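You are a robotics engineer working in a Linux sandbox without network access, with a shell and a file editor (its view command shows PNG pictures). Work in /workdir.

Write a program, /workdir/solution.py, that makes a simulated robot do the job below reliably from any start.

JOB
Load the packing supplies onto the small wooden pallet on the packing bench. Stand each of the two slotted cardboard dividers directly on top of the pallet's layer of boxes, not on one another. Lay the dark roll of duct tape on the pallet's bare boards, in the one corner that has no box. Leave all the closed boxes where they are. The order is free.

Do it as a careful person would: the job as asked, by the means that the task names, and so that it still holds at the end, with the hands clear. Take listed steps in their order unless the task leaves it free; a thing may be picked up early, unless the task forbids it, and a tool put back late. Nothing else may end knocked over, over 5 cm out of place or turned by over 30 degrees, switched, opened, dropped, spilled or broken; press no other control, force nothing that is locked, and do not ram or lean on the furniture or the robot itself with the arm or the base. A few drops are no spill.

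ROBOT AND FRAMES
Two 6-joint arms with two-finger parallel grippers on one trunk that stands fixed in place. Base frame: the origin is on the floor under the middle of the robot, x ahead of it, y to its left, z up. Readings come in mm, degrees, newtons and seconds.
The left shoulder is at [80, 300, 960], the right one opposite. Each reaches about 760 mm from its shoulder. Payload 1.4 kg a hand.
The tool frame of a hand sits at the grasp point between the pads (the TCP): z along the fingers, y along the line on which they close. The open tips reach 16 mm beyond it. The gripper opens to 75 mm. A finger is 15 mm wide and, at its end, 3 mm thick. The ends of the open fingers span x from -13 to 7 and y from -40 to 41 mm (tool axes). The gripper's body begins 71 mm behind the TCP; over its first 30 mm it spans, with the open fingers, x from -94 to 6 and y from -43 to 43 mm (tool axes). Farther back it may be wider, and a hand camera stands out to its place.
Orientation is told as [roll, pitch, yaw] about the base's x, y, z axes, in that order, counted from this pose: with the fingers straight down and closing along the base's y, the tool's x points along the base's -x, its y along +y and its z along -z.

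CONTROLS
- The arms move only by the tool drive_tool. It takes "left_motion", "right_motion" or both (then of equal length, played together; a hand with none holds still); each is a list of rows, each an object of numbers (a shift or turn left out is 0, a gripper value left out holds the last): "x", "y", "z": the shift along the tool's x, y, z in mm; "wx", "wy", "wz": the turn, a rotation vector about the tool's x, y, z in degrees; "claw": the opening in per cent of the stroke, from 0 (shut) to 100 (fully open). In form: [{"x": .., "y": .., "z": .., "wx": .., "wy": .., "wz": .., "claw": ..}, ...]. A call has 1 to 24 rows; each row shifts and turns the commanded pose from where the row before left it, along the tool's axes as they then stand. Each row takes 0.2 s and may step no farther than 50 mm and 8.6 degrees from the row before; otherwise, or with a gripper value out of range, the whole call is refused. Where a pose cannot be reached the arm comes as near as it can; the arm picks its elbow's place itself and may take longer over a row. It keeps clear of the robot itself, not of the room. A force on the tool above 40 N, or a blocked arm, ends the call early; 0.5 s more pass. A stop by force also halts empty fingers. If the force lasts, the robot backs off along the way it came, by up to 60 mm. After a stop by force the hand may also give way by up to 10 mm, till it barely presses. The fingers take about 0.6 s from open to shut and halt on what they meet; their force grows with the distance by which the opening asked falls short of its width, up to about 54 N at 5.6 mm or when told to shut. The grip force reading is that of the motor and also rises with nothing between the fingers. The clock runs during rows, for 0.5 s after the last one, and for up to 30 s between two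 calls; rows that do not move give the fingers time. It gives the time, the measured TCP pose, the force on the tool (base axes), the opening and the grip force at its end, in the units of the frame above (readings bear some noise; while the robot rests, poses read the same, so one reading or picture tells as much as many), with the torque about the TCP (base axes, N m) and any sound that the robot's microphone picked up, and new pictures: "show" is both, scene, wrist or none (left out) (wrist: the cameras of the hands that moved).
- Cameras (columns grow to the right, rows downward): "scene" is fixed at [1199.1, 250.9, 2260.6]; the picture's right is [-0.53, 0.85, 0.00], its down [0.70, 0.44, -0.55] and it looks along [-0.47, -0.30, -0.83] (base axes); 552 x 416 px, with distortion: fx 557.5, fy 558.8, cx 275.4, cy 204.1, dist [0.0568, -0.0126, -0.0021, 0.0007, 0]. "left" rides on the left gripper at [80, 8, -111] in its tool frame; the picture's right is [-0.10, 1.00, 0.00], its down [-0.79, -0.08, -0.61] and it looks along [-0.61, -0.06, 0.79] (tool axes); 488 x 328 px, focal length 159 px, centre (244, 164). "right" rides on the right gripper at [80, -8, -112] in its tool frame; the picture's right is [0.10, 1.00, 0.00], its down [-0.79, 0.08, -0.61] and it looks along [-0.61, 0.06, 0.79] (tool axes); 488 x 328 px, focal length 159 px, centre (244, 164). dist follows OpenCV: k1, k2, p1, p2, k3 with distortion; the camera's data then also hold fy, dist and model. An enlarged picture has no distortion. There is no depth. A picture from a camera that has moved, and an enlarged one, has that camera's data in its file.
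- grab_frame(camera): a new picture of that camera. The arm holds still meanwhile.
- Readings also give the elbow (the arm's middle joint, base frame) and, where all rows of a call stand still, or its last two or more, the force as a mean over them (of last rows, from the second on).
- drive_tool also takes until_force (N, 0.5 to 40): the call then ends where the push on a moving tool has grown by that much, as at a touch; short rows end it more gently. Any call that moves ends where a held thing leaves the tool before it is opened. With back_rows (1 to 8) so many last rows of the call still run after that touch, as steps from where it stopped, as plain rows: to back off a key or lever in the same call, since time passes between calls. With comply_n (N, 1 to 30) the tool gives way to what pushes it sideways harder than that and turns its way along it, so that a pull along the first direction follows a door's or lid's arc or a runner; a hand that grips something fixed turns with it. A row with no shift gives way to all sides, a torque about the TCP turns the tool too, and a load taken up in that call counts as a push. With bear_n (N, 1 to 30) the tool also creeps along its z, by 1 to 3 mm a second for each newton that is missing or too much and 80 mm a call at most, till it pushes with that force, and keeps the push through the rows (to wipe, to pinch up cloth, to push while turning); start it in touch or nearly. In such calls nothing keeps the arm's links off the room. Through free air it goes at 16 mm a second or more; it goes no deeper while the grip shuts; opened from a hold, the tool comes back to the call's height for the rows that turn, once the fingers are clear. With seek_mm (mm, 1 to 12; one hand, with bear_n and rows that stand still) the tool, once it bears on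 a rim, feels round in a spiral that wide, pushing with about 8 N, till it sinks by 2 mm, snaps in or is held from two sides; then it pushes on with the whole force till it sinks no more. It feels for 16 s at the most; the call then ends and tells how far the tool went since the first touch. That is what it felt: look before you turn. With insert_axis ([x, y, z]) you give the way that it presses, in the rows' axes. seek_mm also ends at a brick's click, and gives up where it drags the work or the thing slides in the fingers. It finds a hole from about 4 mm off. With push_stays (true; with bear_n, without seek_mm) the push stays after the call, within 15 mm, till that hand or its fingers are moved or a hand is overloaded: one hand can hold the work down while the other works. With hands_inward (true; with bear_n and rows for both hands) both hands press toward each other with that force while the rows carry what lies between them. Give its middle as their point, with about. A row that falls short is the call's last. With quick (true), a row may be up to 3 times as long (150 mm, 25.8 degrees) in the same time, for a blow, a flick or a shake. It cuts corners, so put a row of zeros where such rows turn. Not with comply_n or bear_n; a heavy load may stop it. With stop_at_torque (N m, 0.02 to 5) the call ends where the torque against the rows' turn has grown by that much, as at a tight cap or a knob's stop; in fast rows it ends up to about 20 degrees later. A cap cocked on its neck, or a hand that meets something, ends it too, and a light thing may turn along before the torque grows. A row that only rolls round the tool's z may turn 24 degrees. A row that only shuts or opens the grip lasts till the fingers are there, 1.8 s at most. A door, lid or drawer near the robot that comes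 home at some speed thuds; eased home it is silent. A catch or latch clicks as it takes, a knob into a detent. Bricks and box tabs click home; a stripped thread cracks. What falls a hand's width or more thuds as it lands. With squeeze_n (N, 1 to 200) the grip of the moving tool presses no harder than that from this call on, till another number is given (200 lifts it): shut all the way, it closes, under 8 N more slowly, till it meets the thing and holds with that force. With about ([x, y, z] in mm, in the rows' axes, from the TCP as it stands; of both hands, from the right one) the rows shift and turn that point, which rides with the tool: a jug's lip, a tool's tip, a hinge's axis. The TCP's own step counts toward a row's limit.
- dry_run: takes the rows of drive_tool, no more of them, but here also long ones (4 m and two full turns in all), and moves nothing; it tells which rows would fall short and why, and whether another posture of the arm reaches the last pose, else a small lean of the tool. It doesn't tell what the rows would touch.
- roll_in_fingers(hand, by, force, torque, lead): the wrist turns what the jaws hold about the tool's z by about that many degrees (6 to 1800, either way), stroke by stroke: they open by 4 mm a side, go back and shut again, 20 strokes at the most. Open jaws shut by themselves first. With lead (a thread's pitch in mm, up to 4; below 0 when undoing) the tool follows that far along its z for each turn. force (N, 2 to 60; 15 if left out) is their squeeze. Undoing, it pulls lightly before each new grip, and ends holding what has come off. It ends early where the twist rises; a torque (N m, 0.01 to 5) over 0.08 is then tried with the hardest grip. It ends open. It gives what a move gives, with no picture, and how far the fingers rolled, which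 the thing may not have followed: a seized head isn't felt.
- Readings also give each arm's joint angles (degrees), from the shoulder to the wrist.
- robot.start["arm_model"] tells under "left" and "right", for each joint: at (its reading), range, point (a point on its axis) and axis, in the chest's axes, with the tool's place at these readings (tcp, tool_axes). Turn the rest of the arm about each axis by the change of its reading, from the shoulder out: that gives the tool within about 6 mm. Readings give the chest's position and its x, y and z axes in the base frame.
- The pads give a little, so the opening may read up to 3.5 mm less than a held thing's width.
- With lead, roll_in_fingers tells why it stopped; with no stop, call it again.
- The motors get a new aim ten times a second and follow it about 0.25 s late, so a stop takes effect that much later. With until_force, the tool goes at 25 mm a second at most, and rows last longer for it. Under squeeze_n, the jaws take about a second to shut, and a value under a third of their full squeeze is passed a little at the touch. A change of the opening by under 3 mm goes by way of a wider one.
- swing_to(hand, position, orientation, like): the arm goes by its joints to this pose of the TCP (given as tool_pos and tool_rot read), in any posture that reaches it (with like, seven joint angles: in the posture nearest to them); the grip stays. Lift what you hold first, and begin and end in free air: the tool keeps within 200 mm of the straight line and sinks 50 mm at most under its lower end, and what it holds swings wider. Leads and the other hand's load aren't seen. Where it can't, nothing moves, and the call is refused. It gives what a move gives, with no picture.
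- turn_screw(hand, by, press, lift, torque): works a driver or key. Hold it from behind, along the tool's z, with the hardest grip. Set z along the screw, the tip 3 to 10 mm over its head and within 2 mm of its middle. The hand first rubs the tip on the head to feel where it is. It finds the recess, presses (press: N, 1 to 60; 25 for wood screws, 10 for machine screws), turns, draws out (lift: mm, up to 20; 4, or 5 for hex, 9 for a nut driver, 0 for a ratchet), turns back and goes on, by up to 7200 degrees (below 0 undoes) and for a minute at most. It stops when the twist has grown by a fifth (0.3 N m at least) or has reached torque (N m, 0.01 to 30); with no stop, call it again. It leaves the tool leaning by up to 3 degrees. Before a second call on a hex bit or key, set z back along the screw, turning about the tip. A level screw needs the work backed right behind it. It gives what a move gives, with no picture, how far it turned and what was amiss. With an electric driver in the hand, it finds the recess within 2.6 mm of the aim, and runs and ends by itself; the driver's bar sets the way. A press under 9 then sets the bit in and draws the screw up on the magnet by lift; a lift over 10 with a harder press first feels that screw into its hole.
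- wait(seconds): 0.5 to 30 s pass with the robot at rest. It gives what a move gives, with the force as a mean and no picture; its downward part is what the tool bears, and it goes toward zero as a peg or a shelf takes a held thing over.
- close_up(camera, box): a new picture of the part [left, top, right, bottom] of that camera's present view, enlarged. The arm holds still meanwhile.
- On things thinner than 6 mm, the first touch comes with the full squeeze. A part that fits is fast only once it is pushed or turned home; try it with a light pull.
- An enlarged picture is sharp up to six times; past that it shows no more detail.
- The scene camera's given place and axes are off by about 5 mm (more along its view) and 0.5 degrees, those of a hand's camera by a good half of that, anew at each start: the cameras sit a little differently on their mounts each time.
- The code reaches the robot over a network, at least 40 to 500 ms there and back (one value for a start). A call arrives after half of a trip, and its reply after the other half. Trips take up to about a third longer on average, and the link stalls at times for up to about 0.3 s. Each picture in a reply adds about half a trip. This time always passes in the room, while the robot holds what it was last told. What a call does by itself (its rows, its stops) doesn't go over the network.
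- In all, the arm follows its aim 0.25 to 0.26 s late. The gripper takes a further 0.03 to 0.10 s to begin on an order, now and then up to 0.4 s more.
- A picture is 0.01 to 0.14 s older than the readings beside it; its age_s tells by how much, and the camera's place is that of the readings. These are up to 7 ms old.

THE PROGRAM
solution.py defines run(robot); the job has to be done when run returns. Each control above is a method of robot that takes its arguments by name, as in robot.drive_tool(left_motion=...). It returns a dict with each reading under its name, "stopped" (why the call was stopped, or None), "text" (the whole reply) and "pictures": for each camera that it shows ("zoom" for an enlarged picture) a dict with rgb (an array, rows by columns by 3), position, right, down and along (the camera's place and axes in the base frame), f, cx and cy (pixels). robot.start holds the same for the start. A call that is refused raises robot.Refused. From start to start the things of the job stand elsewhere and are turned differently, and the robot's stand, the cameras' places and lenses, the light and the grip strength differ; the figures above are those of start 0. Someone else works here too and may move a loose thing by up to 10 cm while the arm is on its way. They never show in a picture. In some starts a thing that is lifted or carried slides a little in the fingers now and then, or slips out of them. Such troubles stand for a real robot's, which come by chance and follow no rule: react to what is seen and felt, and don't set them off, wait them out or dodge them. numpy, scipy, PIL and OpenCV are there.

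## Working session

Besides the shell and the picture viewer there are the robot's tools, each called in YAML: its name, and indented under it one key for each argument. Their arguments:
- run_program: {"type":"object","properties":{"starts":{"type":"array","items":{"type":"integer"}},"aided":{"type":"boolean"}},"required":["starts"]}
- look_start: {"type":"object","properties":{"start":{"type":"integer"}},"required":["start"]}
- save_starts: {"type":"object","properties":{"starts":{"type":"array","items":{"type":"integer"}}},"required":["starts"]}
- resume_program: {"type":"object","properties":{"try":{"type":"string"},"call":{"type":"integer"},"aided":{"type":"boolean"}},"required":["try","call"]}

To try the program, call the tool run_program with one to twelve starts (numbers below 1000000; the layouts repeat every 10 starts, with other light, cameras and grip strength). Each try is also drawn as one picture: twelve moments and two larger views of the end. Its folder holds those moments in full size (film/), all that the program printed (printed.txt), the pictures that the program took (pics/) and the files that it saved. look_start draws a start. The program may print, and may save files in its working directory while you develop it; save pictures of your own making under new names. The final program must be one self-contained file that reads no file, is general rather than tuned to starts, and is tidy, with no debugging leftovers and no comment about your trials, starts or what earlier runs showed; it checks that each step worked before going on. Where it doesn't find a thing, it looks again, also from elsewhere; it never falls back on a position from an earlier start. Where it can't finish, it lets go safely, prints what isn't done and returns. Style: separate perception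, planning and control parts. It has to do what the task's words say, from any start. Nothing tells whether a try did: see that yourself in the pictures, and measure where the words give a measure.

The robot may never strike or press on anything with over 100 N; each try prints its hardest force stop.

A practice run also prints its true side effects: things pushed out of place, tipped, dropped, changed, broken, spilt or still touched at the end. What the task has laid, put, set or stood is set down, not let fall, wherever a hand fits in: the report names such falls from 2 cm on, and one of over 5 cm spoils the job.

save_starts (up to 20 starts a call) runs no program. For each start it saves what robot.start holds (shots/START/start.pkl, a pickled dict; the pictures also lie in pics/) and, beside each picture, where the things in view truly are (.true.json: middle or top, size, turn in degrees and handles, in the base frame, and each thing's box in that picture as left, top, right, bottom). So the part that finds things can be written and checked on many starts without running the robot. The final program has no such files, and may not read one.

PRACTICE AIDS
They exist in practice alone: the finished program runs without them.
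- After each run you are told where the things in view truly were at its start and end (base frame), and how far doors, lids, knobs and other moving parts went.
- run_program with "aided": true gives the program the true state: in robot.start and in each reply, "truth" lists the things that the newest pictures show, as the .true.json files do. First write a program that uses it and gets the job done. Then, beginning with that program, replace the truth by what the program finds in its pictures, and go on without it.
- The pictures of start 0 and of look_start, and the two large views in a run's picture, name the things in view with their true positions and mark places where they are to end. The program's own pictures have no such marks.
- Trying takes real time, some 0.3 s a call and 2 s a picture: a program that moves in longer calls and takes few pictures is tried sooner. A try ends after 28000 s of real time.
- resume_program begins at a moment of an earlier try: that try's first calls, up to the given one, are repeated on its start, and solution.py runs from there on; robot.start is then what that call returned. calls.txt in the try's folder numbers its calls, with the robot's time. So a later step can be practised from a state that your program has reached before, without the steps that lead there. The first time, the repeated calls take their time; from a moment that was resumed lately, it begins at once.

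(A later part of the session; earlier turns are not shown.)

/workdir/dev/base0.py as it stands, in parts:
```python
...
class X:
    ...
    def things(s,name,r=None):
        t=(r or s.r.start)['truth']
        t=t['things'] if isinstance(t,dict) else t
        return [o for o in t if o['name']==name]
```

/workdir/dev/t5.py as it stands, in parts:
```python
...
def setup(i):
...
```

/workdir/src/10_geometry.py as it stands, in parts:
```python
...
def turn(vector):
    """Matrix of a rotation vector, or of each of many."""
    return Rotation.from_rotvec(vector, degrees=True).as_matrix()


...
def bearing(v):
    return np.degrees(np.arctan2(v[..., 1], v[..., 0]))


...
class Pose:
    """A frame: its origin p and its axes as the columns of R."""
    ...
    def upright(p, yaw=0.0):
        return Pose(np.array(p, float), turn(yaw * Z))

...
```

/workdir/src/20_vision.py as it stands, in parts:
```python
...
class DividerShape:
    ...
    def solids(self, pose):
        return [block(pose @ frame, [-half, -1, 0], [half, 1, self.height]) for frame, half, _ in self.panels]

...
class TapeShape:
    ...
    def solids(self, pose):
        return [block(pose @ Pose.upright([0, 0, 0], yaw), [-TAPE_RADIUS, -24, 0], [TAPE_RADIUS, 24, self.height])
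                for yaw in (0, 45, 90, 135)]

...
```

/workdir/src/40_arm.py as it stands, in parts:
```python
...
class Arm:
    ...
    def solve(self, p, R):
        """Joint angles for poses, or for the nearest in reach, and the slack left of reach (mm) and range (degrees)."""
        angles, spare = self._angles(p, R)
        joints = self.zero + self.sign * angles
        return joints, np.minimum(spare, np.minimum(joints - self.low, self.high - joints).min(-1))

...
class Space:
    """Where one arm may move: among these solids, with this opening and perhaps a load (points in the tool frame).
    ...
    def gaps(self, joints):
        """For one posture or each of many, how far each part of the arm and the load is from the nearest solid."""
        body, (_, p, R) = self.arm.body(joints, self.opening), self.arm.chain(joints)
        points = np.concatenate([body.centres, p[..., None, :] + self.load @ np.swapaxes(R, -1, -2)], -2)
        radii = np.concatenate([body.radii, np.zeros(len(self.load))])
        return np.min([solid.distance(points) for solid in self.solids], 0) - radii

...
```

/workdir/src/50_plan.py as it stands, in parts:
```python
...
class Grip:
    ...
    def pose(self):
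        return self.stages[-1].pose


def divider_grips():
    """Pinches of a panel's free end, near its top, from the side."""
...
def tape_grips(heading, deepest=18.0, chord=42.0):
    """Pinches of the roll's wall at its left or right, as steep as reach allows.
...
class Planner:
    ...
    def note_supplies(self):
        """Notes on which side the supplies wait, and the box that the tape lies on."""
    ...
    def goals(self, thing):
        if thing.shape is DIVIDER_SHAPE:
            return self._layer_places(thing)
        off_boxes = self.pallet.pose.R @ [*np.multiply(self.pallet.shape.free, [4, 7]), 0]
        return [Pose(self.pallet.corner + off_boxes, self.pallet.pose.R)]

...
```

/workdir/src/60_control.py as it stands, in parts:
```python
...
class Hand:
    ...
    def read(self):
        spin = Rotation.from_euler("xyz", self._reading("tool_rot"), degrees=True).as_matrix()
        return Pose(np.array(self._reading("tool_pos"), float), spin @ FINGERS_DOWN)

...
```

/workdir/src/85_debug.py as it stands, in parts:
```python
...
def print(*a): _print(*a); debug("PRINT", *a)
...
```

```bash
cd /workdir && cat src/70_job.py src/85_debug.py src/90_run.py; cat dev/build.sh dev/devlib.py dev/t3.py dev/t5.py dev/t11.py
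```

```text
# ======================================================================================
# The job
# ======================================================================================

UNKNOWN_BENCH = block(ORIGIN, [340, -1500, 0], [1500, 1500, 1190])  # kept clear of until the pallet is found
MOST_TRIES = 6


@dataclass
class Hold:
    """A thing in a hand."""
    hand: Hand
    thing: Thing
    grip: Grip
    held: Pose  # the thing's pose in the tool frame

    @property
    def firm(self):
        return self.hand.holds(self.grip.widths)

    @property
    def pose(self):
        return self.hand.pose @ self.held

    @property
    def settled(self):
        """Its pose in the tool frame once it rests.

        The hand levels a thing that has swung down in the fingers, but not by pointing upward, which would put
        its camera on the boxes. The thing swings back by the rest as it lands.
        """
        tool = self.held.inverse()
        rest = max(min(self.grip.pose.tilt, 92) - tool.tilt, 0)
        return (tool @ Pose(np.zeros(3), turn(rest * Y))).inverse()

    def over(self, place, height):
        """The tool pose that holds the thing's lowest point so high over a place."""
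        tool = place @ self.settled.inverse()
        lowest = (tool @ self.held)(self.thing.shape.points)[:, 2].min()
        return tool.shifted((place.p[2] + height - lowest) * Z)


class Job:
    def __init__(self, robot):
        link = Link(robot)
        self.hands = [Hand(link, side) for side in ("right", "left")]
        self.eyes = Eyes(link, self.hands)
        self.things = [Thing(DIVIDER_SHAPE), Thing(DIVIDER_SHAPE), Thing(TAPE_SHAPE)]
        self.pallet = self.planner = None

    def space(self, hand, hold=None):
        solids = self.planner.solids(hand, hold and hold.thing) if self.planner else [UNKNOWN_BENCH]
        load = (hold.held(hold.thing.shape.points), self.planner.hazard) if hold else ()
        return Space(hand.arm, solids, hand.opening, *load)

    def go(self, hand, goal, hold=None, planned=None):
        """Takes a hand, perhaps with a thing in it, to a pose: by the stops of a planned way if that is still clear."""
        space, start, end = self.space(hand, hold), hand.joints, hand.arm.joints(goal)
        way = planned and [start, *planned[1:-1], end]
        if not (way and space.passable(way)):
            debug("new way", bool(planned))
            way = space.route(start, end)
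        if way is None:
            raise Setback(f"no clear way for the {hand.side} hand")
        debug("route", hand.side, [hand.arm.pose(r).p.round() for r in way[1:]])
        hand.travel(way)

    def park(self, hand, swing=50.0):
        """Takes an empty hand up and aside, out of the scene camera's way."""
        heading = swing * np.sign(hand.arm.base[1])
        goal = Pose(hand.arm.base + turn(heading * Z) @ [310, 0, 280], tool_axes(heading, 72))
        if miss(hand.pose, goal) > 30:
            self.go(hand, goal)

    def look_from(self, hand, target, reach=290, pitch=60):
        heading = bearing(target - hand.arm.base)
        self.go(hand, Pose(hand.arm.base + turn(heading * Z) @ [reach, 0, 320], tool_axes(heading, pitch)))

    def find_pallet(self):
        for swing in (50.0, 75.0, 25.0):
            for hand in self.hands:
                self.park(hand, swing)
            self.pallet = self.eyes.find_pallet()
            if self.pallet:
                break
        else:
            raise Setback("the pallet is not to be seen")
        self.planner = Planner(self.hands, self.pallet, self.things)
        debug("pallet", self.pallet.pose.p, self.pallet.pose.yaw, self.pallet.shape.free)
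        for hand, doubt in zip(self.hands, (10.0, 4.0)):
            for reach in (290, 260):
                self.look_from(hand, self.pallet.pose.p, reach)
                if self.eyes.tie(hand, self.pallet, doubt):
                    break
            self.park(hand)
            debug("pallet", self.pallet.pose.p, self.pallet.pose.yaw, self.pallet.shape.free)

    def survey(self):
        """Finds all things anew; for one that doesn't show, it moves the arms and then looks from the hands."""
        for thing in self.things:
            thing.seen = False
        for swing in (50.0, 75.0):
            for hand in self.hands:
                self.park(hand, swing)
            self.eyes.survey(self.pallet, self.things)
            if all(thing.seen for thing in self.things):
                break
        for hand in self.hands:
            for missing in (thing for thing in self.things if not thing.seen):
                self.look_from(hand, missing.pose.p if missing.pose else hand.arm.base + X)
                self.eyes.survey(self.pallet, self.things, hand)
            self.park(hand)
        for thing in self.things:
            thing.pose = thing.pose if thing.seen else None
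        self.planner.note_supplies()
        debug("survey", [f"{t.name} {t.seen} {t.pose.p if t.pose else None} {t.pose.yaw if t.pose else 0:.0f};" for t in self.things])

    def close_in(self, thing, hand, stage):
        """Brings a hand to a stage of a grip, and has its camera confirm that it is there."""
        for _ in range(3):
            hand.reach(thing.pose @ stage.pose, stage.within, stage.stride)
            if not self.eyes.follow(hand, thing, self.pallet.boxes()):
                raise Setback(f"the {thing.name} is not where it was")
            if miss(hand.pose, thing.pose @ stage.pose) < 1.3 * stage.within:
                return
        if miss(hand.pose, thing.pose @ stage.pose) > 2.5 * stage.within:
            raise Setback(f"the {hand.side} hand doesn't get to the {thing.name}")

    def approach(self, thing):
        """Plans a move and looks at the thing from the hand that is to make it; then plans by that nearer view."""
        hands = self.hands
        for _ in range(2):
            move = self.planner.plan(thing, hands)
            if move is None:
                raise Setback(f"no hand can take the {thing.name} to its place")
            debug("plan", thing.name, thing.pose.p, move.hand.side, move.grip.pose.p, "pitch", 180 - move.grip.pose.tilt, move.place.p, move.place.yaw)
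            hands = [move.hand]
            move.hand.set_opening(move.grip.opening)
            self.go(move.hand, thing.pose @ move.grip.stages[0].pose)
            self.close_in(thing, move.hand, move.grip.stages[0])
        return move

    def pick(self, thing, hand, grip):
        """Closes in on a thing stage by stage and grips it; backs out again if that fails."""
        passed = [hand.pose]
        try:
            for stage in grip.stages[1:]:
                self.close_in(thing, hand, stage)
                passed.append(hand.pose)
            debug_grip(self, hand, thing, grip)
            hold = Hold(hand, thing, grip, hand.pose.inverse() @ thing.pose)
            hand.set_opening(0)
            debug("grip", hand.opening, hand._reading("finger_force"))
            if not hold.firm:
                raise Setback(f"the fingers missed the {thing.name}")
            return hold
        except Setback:
            hand.set_opening(grip.opening)
            for pose in reversed(passed):
                hand.reach(pose, 10.0)
            raise

    def check(self, hold):
        """Makes sure that a thing is still held, and notes how it lies in the fingers now."""
        if not hold.firm:
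            raise Setback(f"the {hold.thing.name} slipped out")
        hold.held = self.eyes.in_fingers(hold.hand, hold.thing.shape, hold.held) or hold.held
        debug("held", hold.hand.opening, hold.pose.tilt, hold.held.inverse().p, "pitch", 180 - hold.held.inverse().tilt, 180 - hold.settled.inverse().tilt)

    def set_down(self, hold, place, planned):
        """Carries a held thing over its place and lowers it under the cameras' eyes."""
        hand, thing = hold.hand, hold.thing
        self.go(hand, hold.over(place, HOVER[thing.name]), hold, planned)
        cover = self.pallet.boxes() + solids_of(self.things, thing)
        sightings = 0
        for height in (HOVER[thing.name], HOVER[thing.name] / 2 + 4, 8.0):
            self.check(hold)
            sightings += self.eyes.locate_load(hand, thing.shape, hold.held, cover, 1 / (sightings + 1))
            debug("hover", hold.pose.p - place.p, hold.pose.tilt)
            hand.reach(hold.over(place, height), 2.5, 15.0)
        touched = hand.press_down(hand.pose.p[2] - (place @ hold.settled.inverse()).p[2] + 16)
        debug("down", touched, hold.pose.p - place.p)
        debug_truth(self, thing, hand)

    def let_go(self, hold):
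        """Opens the fingers and draws them out the way that they came in."""
        hand, grip, start = hold.hand, hold.grip, hold.hand.pose
        rest = start @ hold.settled
        hold.thing.pose = Pose.upright(rest.p, rest.yaw)
        hand.set_opening(50.0)
        for stage in grip.stages[-2:0:-1]:
            hand.reach(start.shifted(hold.thing.pose.R @ (stage.pose.p - grip.pose.p)), 8.0, 30.0)

    def deliver(self, hold, place):
        """Sets a gripped thing down: at its place, else at another one that serves, else where it came from."""
        hand, thing = hold.hand, hold.thing
        lifted = thing.pose @ hold.grip.lifted
        ends = (hand.arm.joints(pose) for pose in (lifted, hold.over(place, HOVER[thing.name])))
        planned = self.space(hand, hold).route(*ends)
        choices = [[place], [place], self.planner.goals(thing)[:200:3], [thing.pose]]
        for attempt, places in enumerate(choices):
            try:
                if attempt == 0:
                    hand.reach(lifted, 8.0, 15.0)
                self.check(hold)
                place = self.planner.place_for(hand, thing, hold.settled, places)
                if place:
                    return self.set_down(hold, place, planned if attempt == 0 else None)
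            except Setback as setback:
                print(f"Setback: {setback}.")
                debug_truth(self, thing, hand)
                if not hold.firm:
                    return
        hand.press_down(350.0, 8.0)

    def bring(self, thing):
        thing.tries += 1
        move = self.approach(thing)
        hold = self.pick(thing, move.hand, move.grip)
        try:
            self.deliver(hold, move.place)
        finally:
            self.let_go(hold)

    def next_thing(self):
        """A thing that is still to be moved and bears no other: dividers first, unless they keep failing."""
        waiting = [thing for thing in self.things
                   if thing.seen and thing.tries < MOST_TRIES and not self.pallet.holds(thing)
                   and not any(thing.bears(other) for other in self.things)]
        return min(waiting, key=lambda thing: (thing.tries // 3, thing.shape is TAPE_SHAPE), default=None)

    def report(self):
        undone = [thing for thing in self.things if not (self.pallet and self.pallet.holds(thing))]
        for thing in undone:
            print(f"Not done: a {thing.name}", "is not in its place." if thing.seen else "was not found.")
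        if not undone:
            print("Done: both dividers stand on the boxes and the tape lies in the free corner.")

    def work(self):
        """Looks, brings one thing and looks again, until the last look shows nothing more to do."""
        for _ in range(len(self.things) * MOST_TRIES + 3):
            try:
                if self.pallet is None:
                    self.find_pallet()
                self.survey()
                thing = self.next_thing()
                if thing is None:
                    break
                self.bring(thing)
            except Setback as setback:
                print(f"Setback: {setback}.")
        self.report()
import pickle
np.set_printoptions(precision=1, suppress=True)
LOG = []
CLOCK = {}
def fmt(a):
    if isinstance(a, Fit): return f"<{a.pose.p} yaw {a.pose.yaw:.1f} tilt {a.pose.tilt:.1f} s {a.support:.2f} n {a.extent:.0f}>"
    if isinstance(a, (float, np.floating)): return f"{a:.2f}"
    if isinstance(a, list): return " ".join(fmt(x) for x in a)
    return str(a)
def debug(*a):
    with open("debug.txt", "a") as f: f.write(f"{CLOCK.get('t', 0):.0f} " + " ".join(fmt(x) for x in a) + "\n")
_print = print
def print(*a): _print(*a); debug("PRINT", *a)
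def overlay(view, items):
    im = view.rgb[:, :, ::-1].copy()
    for shape, pose, col in items:
        e = shape.seen_from(pose.local(view.pose.p)); e = e[view.depth(pose(middles(e))) > 15]
        for p, q in zip(view.project(pose(e[:, :3])), view.project(pose(e[:, 3:6]))):
            p, q = p + (q - p) * .25, p + (q - p) * .75
            if np.abs([p, q]).max() < 5000: cv2.line(im, tuple((p * 16).astype(int)), tuple((q * 16).astype(int)), col, 1, cv2.LINE_AA, 4)
    return im
def debug_fit(what, shape, guess, fit, view, hand=None):
    k = len(LOG); LOG.append(0)
    debug(what, k, getattr(shape, "name", "layer"), fit, "moved", fit.pose.p - guess.p, *(["tcp in thing", fit.pose.local(hand.pose.p)] if hand else []))
    cv2.imwrite(f"fit{k:03d}.jpg", overlay(view, [(shape, guess, (0, 0, 255)), (shape, fit.pose, (0, 255, 0))]))
def debug_truth(job, thing, hand):
    if not job.eyes.scene.link.robot.start.get("truth"): return
    r = job.eyes.scene.link.robot.close_up(camera="scene", box=job.eyes.scene.whole.window(hand.pose.p[None], 60))
    if r.get("truth"): debug("TRUE", [(o["centre"], o["yaw"], o["tilt"]) for o in r["truth"] if thing.name in o["name"]])
def debug_grip(job, hand, thing, grip):
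    debug("grip miss", thing.pose.local(hand.pose.p) - grip.pose.p, turn_vector(hand.pose.R @ (thing.pose @ grip.pose).R.T), "thing", thing.pose.p)
    debug_truth(job, thing, hand)


_drive0 = Hand._drive
def _drive1(self, rows):
    try: _drive0(self, rows)
    finally:
        r = self.link.readings
        CLOCK['t'] = r['time_s']
        with open("moves.txt", "a") as f: f.write(f"{r['time_s']} {self.side} n{len(rows)} true {self.pose.p} aim {self.arm.pose(self.command).p} op {self.opening} F {self._reading('contact_force')} q {self.joints.round(2).tolist()} lead {(self.command - self.joints).round(2).tolist()} {r['stopped'] or ''} {[k for k in r['text'].split(chr(10)) if ':' not in k or 'sound' in k or 'hear' in k]}\n")
Hand._drive = _drive1


def run(robot):
    Job(robot).work()
cd /workdir; cat src/[0-9]*.py > solution.py; python3 -m py_compile solution.py
import sys,pickle,json,time,glob,os; sys.path.insert(0,'/workdir/dev')
from mont import mont
for f in sorted(glob.glob('/workdir/src/[0-8]*.py')): exec(compile(open(f).read(),f,'exec'))
np.set_printoptions(precision=1,suppress=True)
def start(i): return pickle.load(open(f'/workdir/shots/{i}/start.pkl','rb'))
def truth(i): return json.load(open(f'/workdir/shots/{i}/pics/000_scene.true.json'))['things']
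def loadpic(f):
    p=json.load(open(f[:-4]+'.json')); p['rgb']=cv2.imread(f)[:,:,::-1].copy(); return p
def draw(view,items,k=1):
    im=cv2.resize(view.rgb[:,:,::-1],None,fx=k,fy=k,interpolation=cv2.INTER_CUBIC).copy()
    for shape,pose,col in items:
        e=shape.seen_from(pose.local(view.pose.p))
        e=e[view.depth(pose(middles(e)))>15]
        a=(view.project(pose(e[:,:3]))+.5)*k-.5; b=(view.project(pose(e[:,3:6]))+.5)*k-.5
        for p,q in zip(a,b):
            p,q=p+(q-p)*.25,p+(q-p)*.75
            if np.abs([p,q]).max()<5000: cv2.line(im,tuple((p*16).astype(int)),tuple((q*16).astype(int)),col,1,cv2.LINE_AA,4)
    return im
def draw_support(view,shape,pose,solids,k=2):
    im=cv2.resize(view.rgb[:,:,::-1],None,fx=k,fy=k,interpolation=cv2.INTER_CUBIC).copy()
    o=Outline(shape,pose,view,solids)
    if len(o.points):
        st,off=o.crossings(); b=(st*np.exp(-0.5*(off/1.3)**2)).max(1)
        for p,q,v in zip((o.start+.5)*k-.5,(o.end+.5)*k-.5,b):
            p,q=p+(q-p)*.3,p+(q-p)*.7
            cv2.line(im,tuple((p*16).astype(int)),tuple((q*16).astype(int)),(0,int(255*v),int(255*(1-v))),1,cv2.LINE_AA,4)
    return im
JD=np.array([1.2,1.0,1.2,3.0,2.2,2.5])
def mount(s,side):
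    arm=Arm(s,side)
    read=Pose(np.array(s[side+'_tool_pos'],float),Rotation.from_euler('xyz',s[side+'_tool_rot'],degrees=True).as_matrix()@FINGERS_DOWN)
    return arm, read.inverse()@View(s['pictures'][side]).pose
def doubt(arm,tool):
    q=arm.solve(tool.p,tool.R)[0]; p0=arm.pose(q)
    return np.array([p0.twist_to(arm.pose(q+0.1*d),p0.p)*10 for d in np.diag(JD)])
exec(open('/workdir/dev/devlib.py').read())
debug=lambda *a:None
debug_fit=lambda *a:None
for i in (map(int,sys.argv[1:]) if sys.argv[1:] else range(20)):
    s=start(i); T=truth(i)
    class R:
        start=s; Refused=KeyError
        def grab_frame(self,camera): return {'pictures':{camera:s['pictures'][camera]}}
        def close_up(self,camera,box): return {'pictures':{'zoom':s['pictures'][camera]}}
    t0=time.time(); job=Job(R()); p=job.eyes.find_pallet()
    top=np.array([t for t in T if t['name']=='pallet stack'][0]['top'])
    if p is None: print(i,'NO PALLET'); continue
    t1=time.time(); job.eyes.survey(p,job.things)
    print(i,p.pose.p-top,p.shape.free,[(t.name,None if not t.seen else t.pose.p-p.pose.p) for t in job.things],f'{t1-t0:.1f} {time.time()-t1:.1f}')
exec(open('/workdir/dev/devlib.py').read())
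debug=lambda *a:None
class FR:
    def __init__(s,i): s.start=start(i)
def setpose(h,P):
    h.link.readings[h.side+'_tool_pos']=P.p; h.link.readings[h.side+'_tool_rot']=Rotation.from_matrix(P.R@FINGERS_DOWN).as_euler('xyz',degrees=True)
def setup(i):
    T=truth(i); job=Job(FR(i))
    for h in job.hands: h.travel=lambda way,h=h: setpose(h,h.arm.pose(way[-1]))
    for h in job.hands: job.park(h)
    pal=np.array([o for o in T if o['name']=='pallet stack'][0]['top'])
    job.pallet=Pallet(LayerShape((-1,1)),Pose.upright(pal)); job.planner=Planner(job.hands,job.pallet,job.things)
    d=pal+[-90,480,-60]; tp=np.array([o for o in T if 'tape' in o['name']][0]['centre'])-[0,0,24]
    for t,p in zip(job.things,(d,d-[0,0,150],tp)): t.pose,t.seen=Pose.upright(p),True
    job.planner.note_supplies()
    return job
def show(h,way,held=ORIGIN):
    if way is None: return 'NO WAY'
    q=np.vstack([h.arm.sweep(a,b,15,4) for a,b in zip(way,way[1:])]); P=[h.arm.pose(k)@held for k in q]
    return f"{[(h.arm.pose(k)@held).p.round().astype(int).tolist() for k in way[1:-1]]} n{len(q)}"+(f" tilt {max(p.tilt for p in P):.0f} minx {min(p.p[0] for p in P):.0f} maxz {max(p.p[2] for p in P):.0f}" if held is not ORIGIN else '')
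def trial(job,t,tag):
    t0=time.time(); m=job.planner.plan(t,job.hands)
    if m is None: print(tag,t.name,'NONE',t.pose.p); return None
    h=m.hand; tool=t.pose@m.grip.pose; pl=m.place@m.grip.pose; J=h.arm.joints; t1=time.time()
    r1=job.space(h).route(h.joints,J(t.pose@m.grip.stages[0].pose)); t2=time.time()
    hold=Hold(h,t,m.grip,m.grip.pose.inverse()); h.link.readings[h.side+'_opening']=2
    r2=job.space(h,hold).route(J(t.pose@m.grip.lifted),J(hold.over(m.place,HOVER[t.name]))); t3=time.time()
    h.link.readings[h.side+'_opening']=50; old=t.pose; t.pose=m.place
    r3=job.space(h).route(J(m.place@m.grip.stages[1].pose),h.joints)
    print(tag,t.name,old.p,h.side,m.grip.pose.p,'pitch',round(180-tool.tilt),'slack',round(float(h.arm.solve(tool.p,tool.R)[1])),'->',job.pallet.pose.local(m.place.p),round(bearing(pl.R[:,2])),'\n    ',show(h,r1),'|',show(h,r2,hold.held),'|',show(h,r3),np.diff([t0,t1,t2,t3,time.time()]))
    return m
if __name__=='__main__':
  for i in map(int,sys.argv[1:]):
    job=setup(i)
    for t in job.things: trial(job,t,i)
exec(open('/workdir/dev/t5.py').read().split("if __name__")[0])
job=setup(1)
for pal in ([510,-300],[560,-200],[560,-350],[610,-300],[610,-350],[660,-250],[660,-300],[660,-350],[710,-250],[710,-300]):
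    pal=np.array([*pal,1070.]); job.pallet.pose=Pose.upright(pal); d=pal+[-90,480,-60]
    for t,p in zip(job.things,(d,d-[0,0,150],pal+[120,480,-100])): t.pose,t.seen=Pose.upright(p),True
    job.planner.note_supplies(); out=[]
    for t in job.things[:2]:
        m=job.planner.plan(t,job.hands)
        out.append(m and f"{m.hand.side} p{180-m.grip.pose.tilt:.0f} {'layer' if m.place.p[2]>1000 else 'RELAY'}")
        t.pose=job.planner.goals(t)[0]
    t=job.things[2]
    for off in ([-14,50],[0,0],[14,50],[14,0],[-14,-50],[14,-50]):
        t.pose=Pose.upright(pal+[120+off[0],480+off[1],-100]); job.planner.note_supplies()
        m=job.planner.plan(t,job.hands); out.append(m and f"{m.hand.side[0]}{180-m.grip.pose.tilt:.0f}{'' if m.place.p[2]>900 else ' RELAY'}")
    print(pal[:2],out)
```

```bash
cd /workdir && sh dev/build.sh && nproc && time python3 dev/t3.py; ls runs; python3 - <<'E'
import json
for i in range(10):
    T=json.load(open(f'/workdir/shots/{i}/pics/000_scene.true.json'))['things']
    print(i,[(t['name'],t.get('centre') or t.get('top'),t.get('yaw')) for t in T if 'box' not in t['name']])
E
```

```text
2
0 [  8.3  15.3 -13.7] (-1, 1) [('divider', array([-89.9, 479.4, -61. ])), ('divider', array([ -89.9,  479.4, -211. ])), ('tape', array([ 120.2,  450.1, -100.5]))] 8.1 10.1
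1 [  2.   -0.9 -10.5] (-1, 1) [('divider', array([-90.9, 478.2, -62.7])), ('divider', array([ -90.9,  478.2, -212.7])), ('tape', array([ 115.8,  511.3, -105.1]))] 7.9 10.0
2 [-0.2 13.6  3.4] (-1, 1) [('divider', array([-96.7, 476. , -83. ])), ('divider', None), ('tape', array([ 132.3,  477.8, -106.1]))] 7.6 14.2
3 [ 0.7  5.  -5.2] (-1, 1) [('divider', array([-90.8, 478.4, -65. ])), ('divider', array([ -90.8,  478.4, -215. ])), ('tape', array([ 120.4,  503. , -103.1]))] 8.2 9.1
4 [1.5 3.1 0.1] (-1, 1) [('divider', array([-87.6, 480. , -62.7])), ('divider', array([ -87.6,  480. , -212.7])), ('tape', array([ 127.2,  511.1, -103.1]))] 7.5 10.2
5 [ 2.8 12.5  6.4] (-1, 1) [('divider', array([-88.3, 480.4, -55.3])), ('divider', array([ -88.3,  480.4, -205.3])), ('tape', array([ 125.2,  499.1, -104.7]))] 7.9 11.7
6 [ 0.7 -2.  -2.6] (-1, 1) [('divider', array([-90.4, 478. , -61.7])), ('divider', array([ -90.4,  478. , -211.7])), ('tape', array([ 106.7,  524.2, -106. ]))] 7.7 11.0
7 [ 2.9 -9.  12.2] (-1, 1) [('divider', array([-90.2, 478.4, -63.2])), ('divider', array([ -90.2,  478.4, -213.2])), ('tape', array([ 104.3,  430.2, -103.3]))] 8.4 10.5
8 [-5.9 10.4  3.7] (-1, 1) [('divider', array([-90.3, 478.2, -60.5])), ('divider', array([ -90.3,  478.2, -210.5])), ('tape', array([ 119.7,  498.9, -103. ]))] 7.8 10.4
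9 [ 4.4 -4.9 10.6] (-1, 1) [('divider', array([-91. , 479.1, -59.1])), ('divider', array([ -91. ,  479.1, -209.1])), ('tape', array([ 114.5,  454.1, -102. ]))] 7.9 10.4
10 [-9.  -5.8 10.1] (-1, 1) [('divider', array([-88.7, 478.3, -62.2])), ('divider', array([ -88.7,  478.3, -212.2])), ('tape', array([ 117. ,  448.4, -106.5]))] 7.4 11.1
11 [-5.6  5.4  9.7] (-1, 1) [('divider', array([-88.7, 476.6, -65. ])), ('divider', array([ -88.7,  476.6, -215. ])), ('tape', array([ 119.5,  509.2, -107.2]))] 8.0 10.1
12 [ 3.8  7.9 12.5] (-1, 1) [('divider', array([-91.6, 477.9, -60.7])), ('divider', array([ -91.6,  477.9, -210.7])), ('tape', array([ 128.1,  478.7, -104.9]))] 7.7 10.2
13 [ 6.4 -5.  -6. ] (-1, 1) [('divider', array([-86.1, 479.7, -60. ])), ('divider', array([ -86.1,  479.7, -210. ])), ('tape', array([ 129. ,  502.7, -106.6]))] 7.5 10.9
14 [ 3.6 -3.2  7.3] (-1, 1) [('divider', array([-88.5, 479.1, -60.1])), ('divider', array([ -88.5,  479.1, -210.1])), ('tape', array([ 132. ,  511.4, -110.7]))] 8.6 12.1
15 [-1.1 -4.   8.2] (-1, 1) [('divider', array([-92. , 478.7, -63.3])), ('divider', array([ -92. ,  478.7, -213.3])), ('tape', array([ 113.2,  498. , -103.4]))] 8.0 9.2
16 [1.6 2.2 2.4] (-1, 1) [('divider', array([-88.1, 479.3, -60.3])), ('divider', array([ -88.1,  479.3, -210.3])), ('tape', array([ 117.6,  523.8, -108. ]))] 7.3 10.4
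17 [ 1.3  2.7 -0.8] (-1, 1) [('divider', array([-95.8, 478.4, -60.8])), ('divider', array([ -95.8,  478.4, -210.8])), ('tape', array([ 100. ,  431.9, -101.3]))] 6.5 8.6
18 [ 9.6 -5.4  7. ] (-1, 1) [('divider', array([-92.8, 478.1, -61.3])), ('divider', array([ -92.8,  478.1, -211.3])), ('tape', array([ 118.4,  499.3, -104.3]))] 7.2 10.7
19 [11.1  3.   5.5] (-1, 1) [('divider', array([-95.2, 476.9, -62.8])), ('divider', array([ -95.2,  476.9, -212.8])), ('tape', array([ 109.2,  451.6, -106.2]))] 6.8 9.1
002_start0
003_start0
004_start0
005_start0
006_start1
006_start13
006_start2
006_start4
006_start5
007_start1
007_start13
007_start4
007_start5
008_start1
009_start1
010_start1
010_start11
011_start1
011_start13
011_start20
011_start21
011_start22
011_start23
011_start24
011_start25
011_start26
011_start27
011_start28
011_start29
012_start1
012_start26
012_start30
012_start31
012_start32
012_start33
012_start34
012_start35
012_start36
012_start37
012_start38
012_start39
013_start26
014_start26
014_start31
014_start40
014_start41
014_start42
014_start43
014_start44
014_start45
014_start46
014_start47
014_start48
014_start49
0 [('small cardboard divider', [520.0, 180.0, 1085.0], -90.0), ('pallet stack', [610.0, -300.0, 1070.0], -90.0), ('small cardboard divider', [520.0, 179.0, 935.0], -90.0), ('duct tape', [730.0, 151.0, 994.0], -3.0), ('free pallet corner', [475.0, -100.0, 960.0], -90.0), ('small wooden pallet', [610.0, -300.0, 910.0], -90.0)]
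1 [('small cardboard divider', [520.0, 230.0, 1085.0], -90.0), ('pallet stack', [610.0, -250.0, 1070.0], -90.0), ('small cardboard divider', [520.0, 229.0, 935.0], -90.0), ('duct tape', [729.0, 265.0, 994.0], -75.0), ('free pallet corner', [475.0, -50.0, 960.0], -90.0), ('small wooden pallet', [610.0, -250.0, 910.0], -90.0)]
2 [('small cardboard divider', [520.0, 230.0, 1085.0], -90.0), ('pallet stack', [610.0, -250.0, 1070.0], -90.0), ('small cardboard divider', [520.0, 229.0, 935.0], -90.0), ('duct tape', [743.0, 231.0, 994.0], 18.0), ('free pallet corner', [475.0, -50.0, 960.0], -90.0), ('small wooden pallet', [610.0, -250.0, 910.0], -90.0)]
3 [('small cardboard divider', [520.0, 230.0, 1085.0], -90.0), ('pallet stack', [610.0, -250.0, 1070.0], -90.0), ('small cardboard divider', [520.0, 229.0, 935.0], -90.0), ('duct tape', [732.0, 255.0, 994.0], -14.0), ('free pallet corner', [475.0, -50.0, 960.0], -90.0), ('small wooden pallet', [610.0, -250.0, 910.0], -90.0)]
4 [('small cardboard divider', [470.0, 180.0, 1085.0], -90.0), ('pallet stack', [560.0, -300.0, 1070.0], -90.0), ('small cardboard divider', [470.0, 179.0, 935.0], -90.0), ('duct tape', [684.0, 214.0, 994.0], 73.0), ('free pallet corner', [425.0, -100.0, 960.0], -90.0), ('small wooden pallet', [560.0, -300.0, 910.0], -90.0)]
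5 [('small cardboard divider', [570.0, 180.0, 1085.0], -90.0), ('pallet stack', [660.0, -300.0, 1070.0], -90.0), ('small cardboard divider', [570.0, 179.0, 935.0], -90.0), ('duct tape', [776.0, 200.0, 994.0], -90.0), ('free pallet corner', [525.0, -100.0, 960.0], -90.0), ('small wooden pallet', [660.0, -300.0, 910.0], -90.0)]
6 [('small cardboard divider', [520.0, 230.0, 1085.0], -90.0), ('pallet stack', [610.0, -250.0, 1070.0], -90.0), ('small cardboard divider', [520.0, 229.0, 935.0], -90.0), ('duct tape', [722.0, 276.0, 994.0], -94.0), ('free pallet corner', [475.0, -50.0, 960.0], -90.0), ('small wooden pallet', [610.0, -250.0, 910.0], -90.0)]
7 [('small cardboard divider', [520.0, 230.0, 1085.0], -90.0), ('pallet stack', [610.0, -250.0, 1070.0], -90.0), ('small cardboard divider', [520.0, 229.0, 935.0], -90.0), ('duct tape', [716.0, 182.0, 994.0], -91.0), ('free pallet corner', [475.0, -50.0, 960.0], -90.0), ('small wooden pallet', [610.0, -250.0, 910.0], -90.0)]
8 [('small cardboard divider', [470.0, 180.0, 1085.0], -90.0), ('pallet stack', [560.0, -300.0, 1070.0], -90.0), ('small cardboard divider', [470.0, 179.0, 935.0], -90.0), ('duct tape', [682.0, 201.0, 994.0], -6.0), ('free pallet corner', [425.0, -100.0, 960.0], -90.0), ('small wooden pallet', [560.0, -300.0, 910.0], -90.0)]
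9 [('small cardboard divider', [520.0, 230.0, 1085.0], -90.0), ('pallet stack', [610.0, -250.0, 1070.0], -90.0), ('small cardboard divider', [520.0, 229.0, 935.0], -90.0), ('duct tape', [727.0, 205.0, 994.0], 93.0), ('free pallet corner', [475.0, -50.0, 960.0], -90.0), ('small wooden pallet', [610.0, -250.0, 910.0], -90.0)]
real	6m4.318s
user	6m31.724s
sys	0m38.755s
```

```bash
cd /workdir && cat > dev/t12.py <<'E'
exec(open('/workdir/dev/t5.py').read().split("if __name__")[0])
job=setup(1); h=job.hands[1]; a=h.arm
print(a.base,a.lengths,a.offset,a.low,a.high,a.camera)
pal=np.array([660,-300,1070.]); job.pallet.pose=Pose.upright(pal); d=pal+[-90,480,-60]
for t,p in zip(job.things,(d,d-[0,0,150],pal+[120,480,-100])): t.pose,t.seen=Pose.upright(p),True
job.planner.note_supplies()
for t in job.things[:2]: t.pose=job.planner.goals(t)[0]
t=job.things[2]
for off in ([-4,20],[0,0],[14,0],[14,-50]):
    t.pose=Pose.upright(pal+[120+off[0],480+off[1],-100]); job.planner.note_supplies()
    sp=Space(a,job.planner.solids(h,t),60.)
    print(off,np.linalg.norm((t.pose.p-a.base)[:2]))
    best={}
    for g in tape_grips(bearing(t.pose.p-a.base)):
        P=[t.pose@g.lifted,*(t.pose@s.pose for s in g.stages)]
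        sl=a.solve(np.array([p.p for p in P]),np.array([p.R for p in P]))
        k=round(180-g.pose.tilt)
        if k>=62 and (k not in best or sl[1].min()>best[k][0].min()): best[k]=(sl[1],sp.gaps(sl[0]).min(1),g.pose.p)
    for k,v in best.items(): print('  ',k,*v)
E
python3 dev/t12.py
```

```text
[ 60.1 300.1 960. ] [ 20.  264.  252.2  74. ] [ 44.   -0.1 166.4] [-148.  -88.    2.  -88.    2. -118.] [173. 118. 175.  88. 178. 118.] [  80.2    7.3 -110.8]
[-4, 20] 722.8643164522648
   62 [-38.7 -14.2 -32.9 -44.4 -34.8] [47.9 61.7 55.6 42.3 23.2] [ 2.  44.9 44.3]
   64 [-31.7  -6.7 -25.4 -37.1 -28. ] [51.9 61.5 55.3 45.6 26.8] [ 2.3 44.8 44.8]
   66 [-24.8   0.7 -18.1 -30.  -21.4] [53.7 61.8 54.9 48.7 30.3] [ 2.7 44.7 45.3]
   68 [-18.2   8.  -10.9 -23.  -15. ] [53.3 65.2 54.5 51.6 33.6] [ 3.  44.6 45.9]
   70 [-11.9  15.   -4.  -16.3  -8.9] [52.9 67.1 54.  52.1 36.9] [ 3.4 44.6 46.6]
   72 [ -5.9  21.7   2.6 -10.   -3.2] [52.1 68.5 55.5 44.2 34.4] [ 3.9 44.6 47.3]
   74 [-0.  28.4  9.  -3.8  2.4] [44.9 69.5 57.9 36.1 29.3] [ 4.3 44.6 48. ]
   76 [ 5.6 34.9 15.2  2.2  7.7] [41.4 70.4 53.8 29.7 27.3] [ 4.7 44.6 48.8]
   78 [11.1 41.2 21.2  7.9 12.8] [37.9 71.  49.9 26.3 25.1] [ 5.  44.6 49.6]
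   80 [16.3 47.4 27.  13.4 17.7] [34.5 71.6 46.2 23.2 22.9] [ 5.2 44.6 50.5]
   82 [21.3 53.3 32.6 18.6 22.4] [31.2 72.1 42.6 20.6 20.6] [ 5.3 44.6 51.4]
[0, 0] 729.849313214721
   62 [-45.  -20.  -39.2 -50.8 -41.3] [45.4 61.4 55.4 39.9 20.9] [ 3.2 44.9 44.3]
   64 [-38.  -12.5 -31.7 -43.5 -34.5] [49.4 61.2 55.  43.2 24.5] [ 3.5 44.8 44.8]
   66 [-31.2  -5.1 -24.4 -36.4 -27.9] [53.3 61.  54.6 46.3 28. ] [ 3.9 44.6 45.3]
   68 [-24.6   2.1 -17.2 -29.4 -21.5] [53.1 62.3 54.2 49.2 31.4] [ 4.2 44.5 45.9]
   70 [-18.3   9.1 -10.4 -22.8 -15.5] [52.7 65.1 53.7 51.8 34.7] [ 4.6 44.5 46.6]
   72 [-12.3  15.9  -3.8 -16.5  -9.7] [52.3 66.8 53.2 47.8 37.8] [ 5.1 44.5 47.3]
   74 [ -6.5  22.5   2.6 -10.3  -4.2] [47.9 68.1 54.7 39.8 31.9] [ 5.5 44.5 48. ]
   76 [-0.9 28.9  8.8 -4.4  1.1] [40.7 69.1 52.6 31.8 25.9] [ 5.9 44.4 48.8]
   78 [ 4.5 35.2 14.8  1.3  6.2] [36.6 69.9 48.6 24.9 23.7] [ 6.1 44.4 49.6]
   80 [ 9.7 41.4 20.5  6.8 11.1] [33.2 70.5 44.8 21.8 21.5] [ 6.3 44.4 50.5]
   82 [14.7 47.3 26.  12.  15.7] [29.9 71.1 41.2 19.2 19.2] [ 6.5 44.4 51.4]
[14, 0] 743.6620334533692
   62 [-57.6 -31.4 -51.6 -63.4 -54.1] [40.7 60.8 53.3 35.3 16.6] [ 3.  44.9 44.3]
   64 [-50.6 -24.  -44.1 -56.2 -47.4] [44.7 60.6 54.5 38.6 20.2] [ 3.4 44.8 44.8]
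   66 [-43.9 -16.6 -36.9 -49.1 -40.8] [48.6 60.4 54.1 41.8 23.8] [ 3.7 44.7 45.3]
   68 [-37.3  -9.4 -29.8 -42.2 -34.5] [52.4 60.1 53.7 44.7 27.2] [ 4.  44.6 45.9]
   70 [-31.   -2.5 -23.  -35.6 -28.5] [52.2 59.8 53.2 47.4 30.5] [ 4.5 44.5 46.6]
   72 [-25.1   4.2 -16.5 -29.3 -22.8] [51.8 62.2 52.7 50.  33.7] [ 4.9 44.5 47.3]
   74 [-19.3  10.7 -10.2 -23.3 -17.3] [51.4 64.5 52.2 50.3 36.7] [ 5.4 44.5 48. ]
   76 [-13.7  17.1  -4.  -17.4 -12. ] [50.1 66.  51.6 43.  37.4] [ 5.7 44.5 48.8]
   78 [ -8.4  23.4   1.9 -11.8  -7. ] [42.9 67.2 48.8 35.3 30.5] [ 6.  44.5 49.6]
   80 [-3.3 29.4  7.6 -6.3 -2.2] [35.8 68.1 45.  27.8 23.7] [ 6.2 44.5 50.5]
   82 [ 1.7 35.3 13.  -1.2  2.4] [30.  68.8 41.4 20.5 19.4] [ 6.3 44.5 51.4]
[14, -50] 753.3546442413426
   62 [-66.4 -39.5 -60.3 -72.3 -63.1] [37.5 60.4 49.9 32.2 13.7] [ 6.  44.6 44.3]
   64 [-59.5 -32.1 -52.9 -65.1 -56.4] [41.4 60.2 53.4 35.5 17.3] [ 6.3 44.4 44.8]
   66 [-52.8 -24.8 -45.7 -58.  -49.9] [45.4 59.9 53.8 38.7 20.9] [ 6.6 44.3 45.3]
   68 [-46.2 -17.6 -38.6 -51.2 -43.6] [49.2 59.7 53.4 41.7 24.3] [ 6.9 44.2 45.9]
   70 [-40.  -10.7 -31.9 -44.6 -37.6] [51.9 59.4 52.9 44.4 27.7] [ 7.4 44.1 46.6]
   72 [-34.1  -4.1 -25.4 -38.4 -32. ] [51.5 59.1 52.4 47.  30.9] [ 7.8 44.1 47.3]
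   74 [-28.3   2.4 -19.1 -32.4 -26.5] [51.1 60.6 51.9 49.3 34. ] [ 8.3 44.  48. ]
   76 [-22.8   8.8 -13.  -26.5 -21.3] [50.6 63.1 51.3 47.1 37. ] [ 8.6 44.  48.8]
   78 [-17.5  15.   -7.2 -20.9 -16.3] [46.3 64.8 50.4 39.7 35.3] [ 8.9 44.  49.6]
   80 [-12.4  21.   -1.5 -15.6 -11.5] [39.3 65.9 42.5 32.4 28.7] [ 9.1 44.  50.5]
   82 [ -7.5  26.8   3.9 -10.5  -6.9] [32.3 66.9 37.7 25.4 22.1] [ 9.2 43.9 51.4]
```

```bash
cd /workdir && cat > dev/t13.py <<'E'
exec(open('/workdir/dev/t5.py').read().split("if __name__")[0])
job=setup(1)
for pal in ([560,-200],[610,-200],[660,-250],[660,-200],[710,-250]):
    pal=np.array([*pal,1070.]); job.pallet.pose=Pose.upright(pal); d=pal+[-90,480,-60]
    for t,p in zip(job.things,(d,d-[0,0,150],pal+[120,480,-100])): t.pose,t.seen=Pose.upright(p),True
    job.planner.note_supplies(); t=job.things[0]
    goals=job.planner.goals(t); print(pal,len(goals))
    for h in job.hands:
        sp=Space(h.arm,job.planner.solids(h,t),60.)
        best={}
        for g in divider_grips():
            P=[t.pose@g.lifted,*(t.pose@s.pose for s in g.stages)]
            j,sl=h.arm.solve(np.array([p.p for p in P]),np.array([p.R for p in P]))
            gap=sp.gaps(j).min()
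            k=tuple(np.sign(g.pose.p[:2].round()))
            n=0
            if sl.min()>2 and gap>3:
                R=np.array([q.R for q in goals])[:,None]@turn(np.array([0,180.])[:,None]*Z); p=np.array([q.p for q in goals])[:,None]+R@g.pose.p
                jj,s2=h.arm.solve(p,R@g.pose.R); s3=h.arm.solve(p+32*Z,R@g.pose.R)[1]
                ok=(s2>6)&(s3>6)
                if ok.any(): n=(sp.gaps(jj[ok]).min(1)>3).sum()
            sc=min(sl.min(),gap,10)+min(n,100)
            if k not in best or sc>best[k][0]: best[k]=(sc,g.pose.p,round(180-g.pose.tilt),round(sl.min()),round(gap),n)
        for k,v in best.items():
            if v[0]>-40: print('  ',h.side,*v[1:])
E
python3 dev/t13.py
```

```text
[ 560. -200. 1070.] 2002
   right [-52. -41. 108.] 95 -4 18 0
   right [  0. -93. 108.] 85 15 3 0
   left [-40. -41. 118.] 90 29 55 141
   left [-40.  41. 118.] 85 29 55 125
[ 610. -200. 1070.] 2002
   right [-52. -41. 108.] 95 -21 49 0
   right [  0. -93. 108.] 95 6 3 0
   left [-52. -41. 118.] 95 30 62 125
   left [-40.  41. 118.] 95 29 52 131
[ 660. -250. 1070.] 2002
   right [-52. -41. 108.] 95 -2 53 0
   right [  0. -93. 108.] 95 -9 3 0
   left [-52. -41. 108.] 95 36 60 3
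   left [-52.  41. 108.] 95 33 60 1
[ 660. -200. 1070.] 2002
   right [  0. -93. 108.] 95 -32 3 0
   left [-52. -41. 108.] 95 34 60 32
   left [-52.  41. 108.] 95 33 60 38
[ 710. -250. 1070.] 2002
   right [-52. -41. 108.] 95 -27 50 0
   left [-40. -41. 118.] 60 30 77 0
   left [-40.  41. 118.] 55 19 76 0
```

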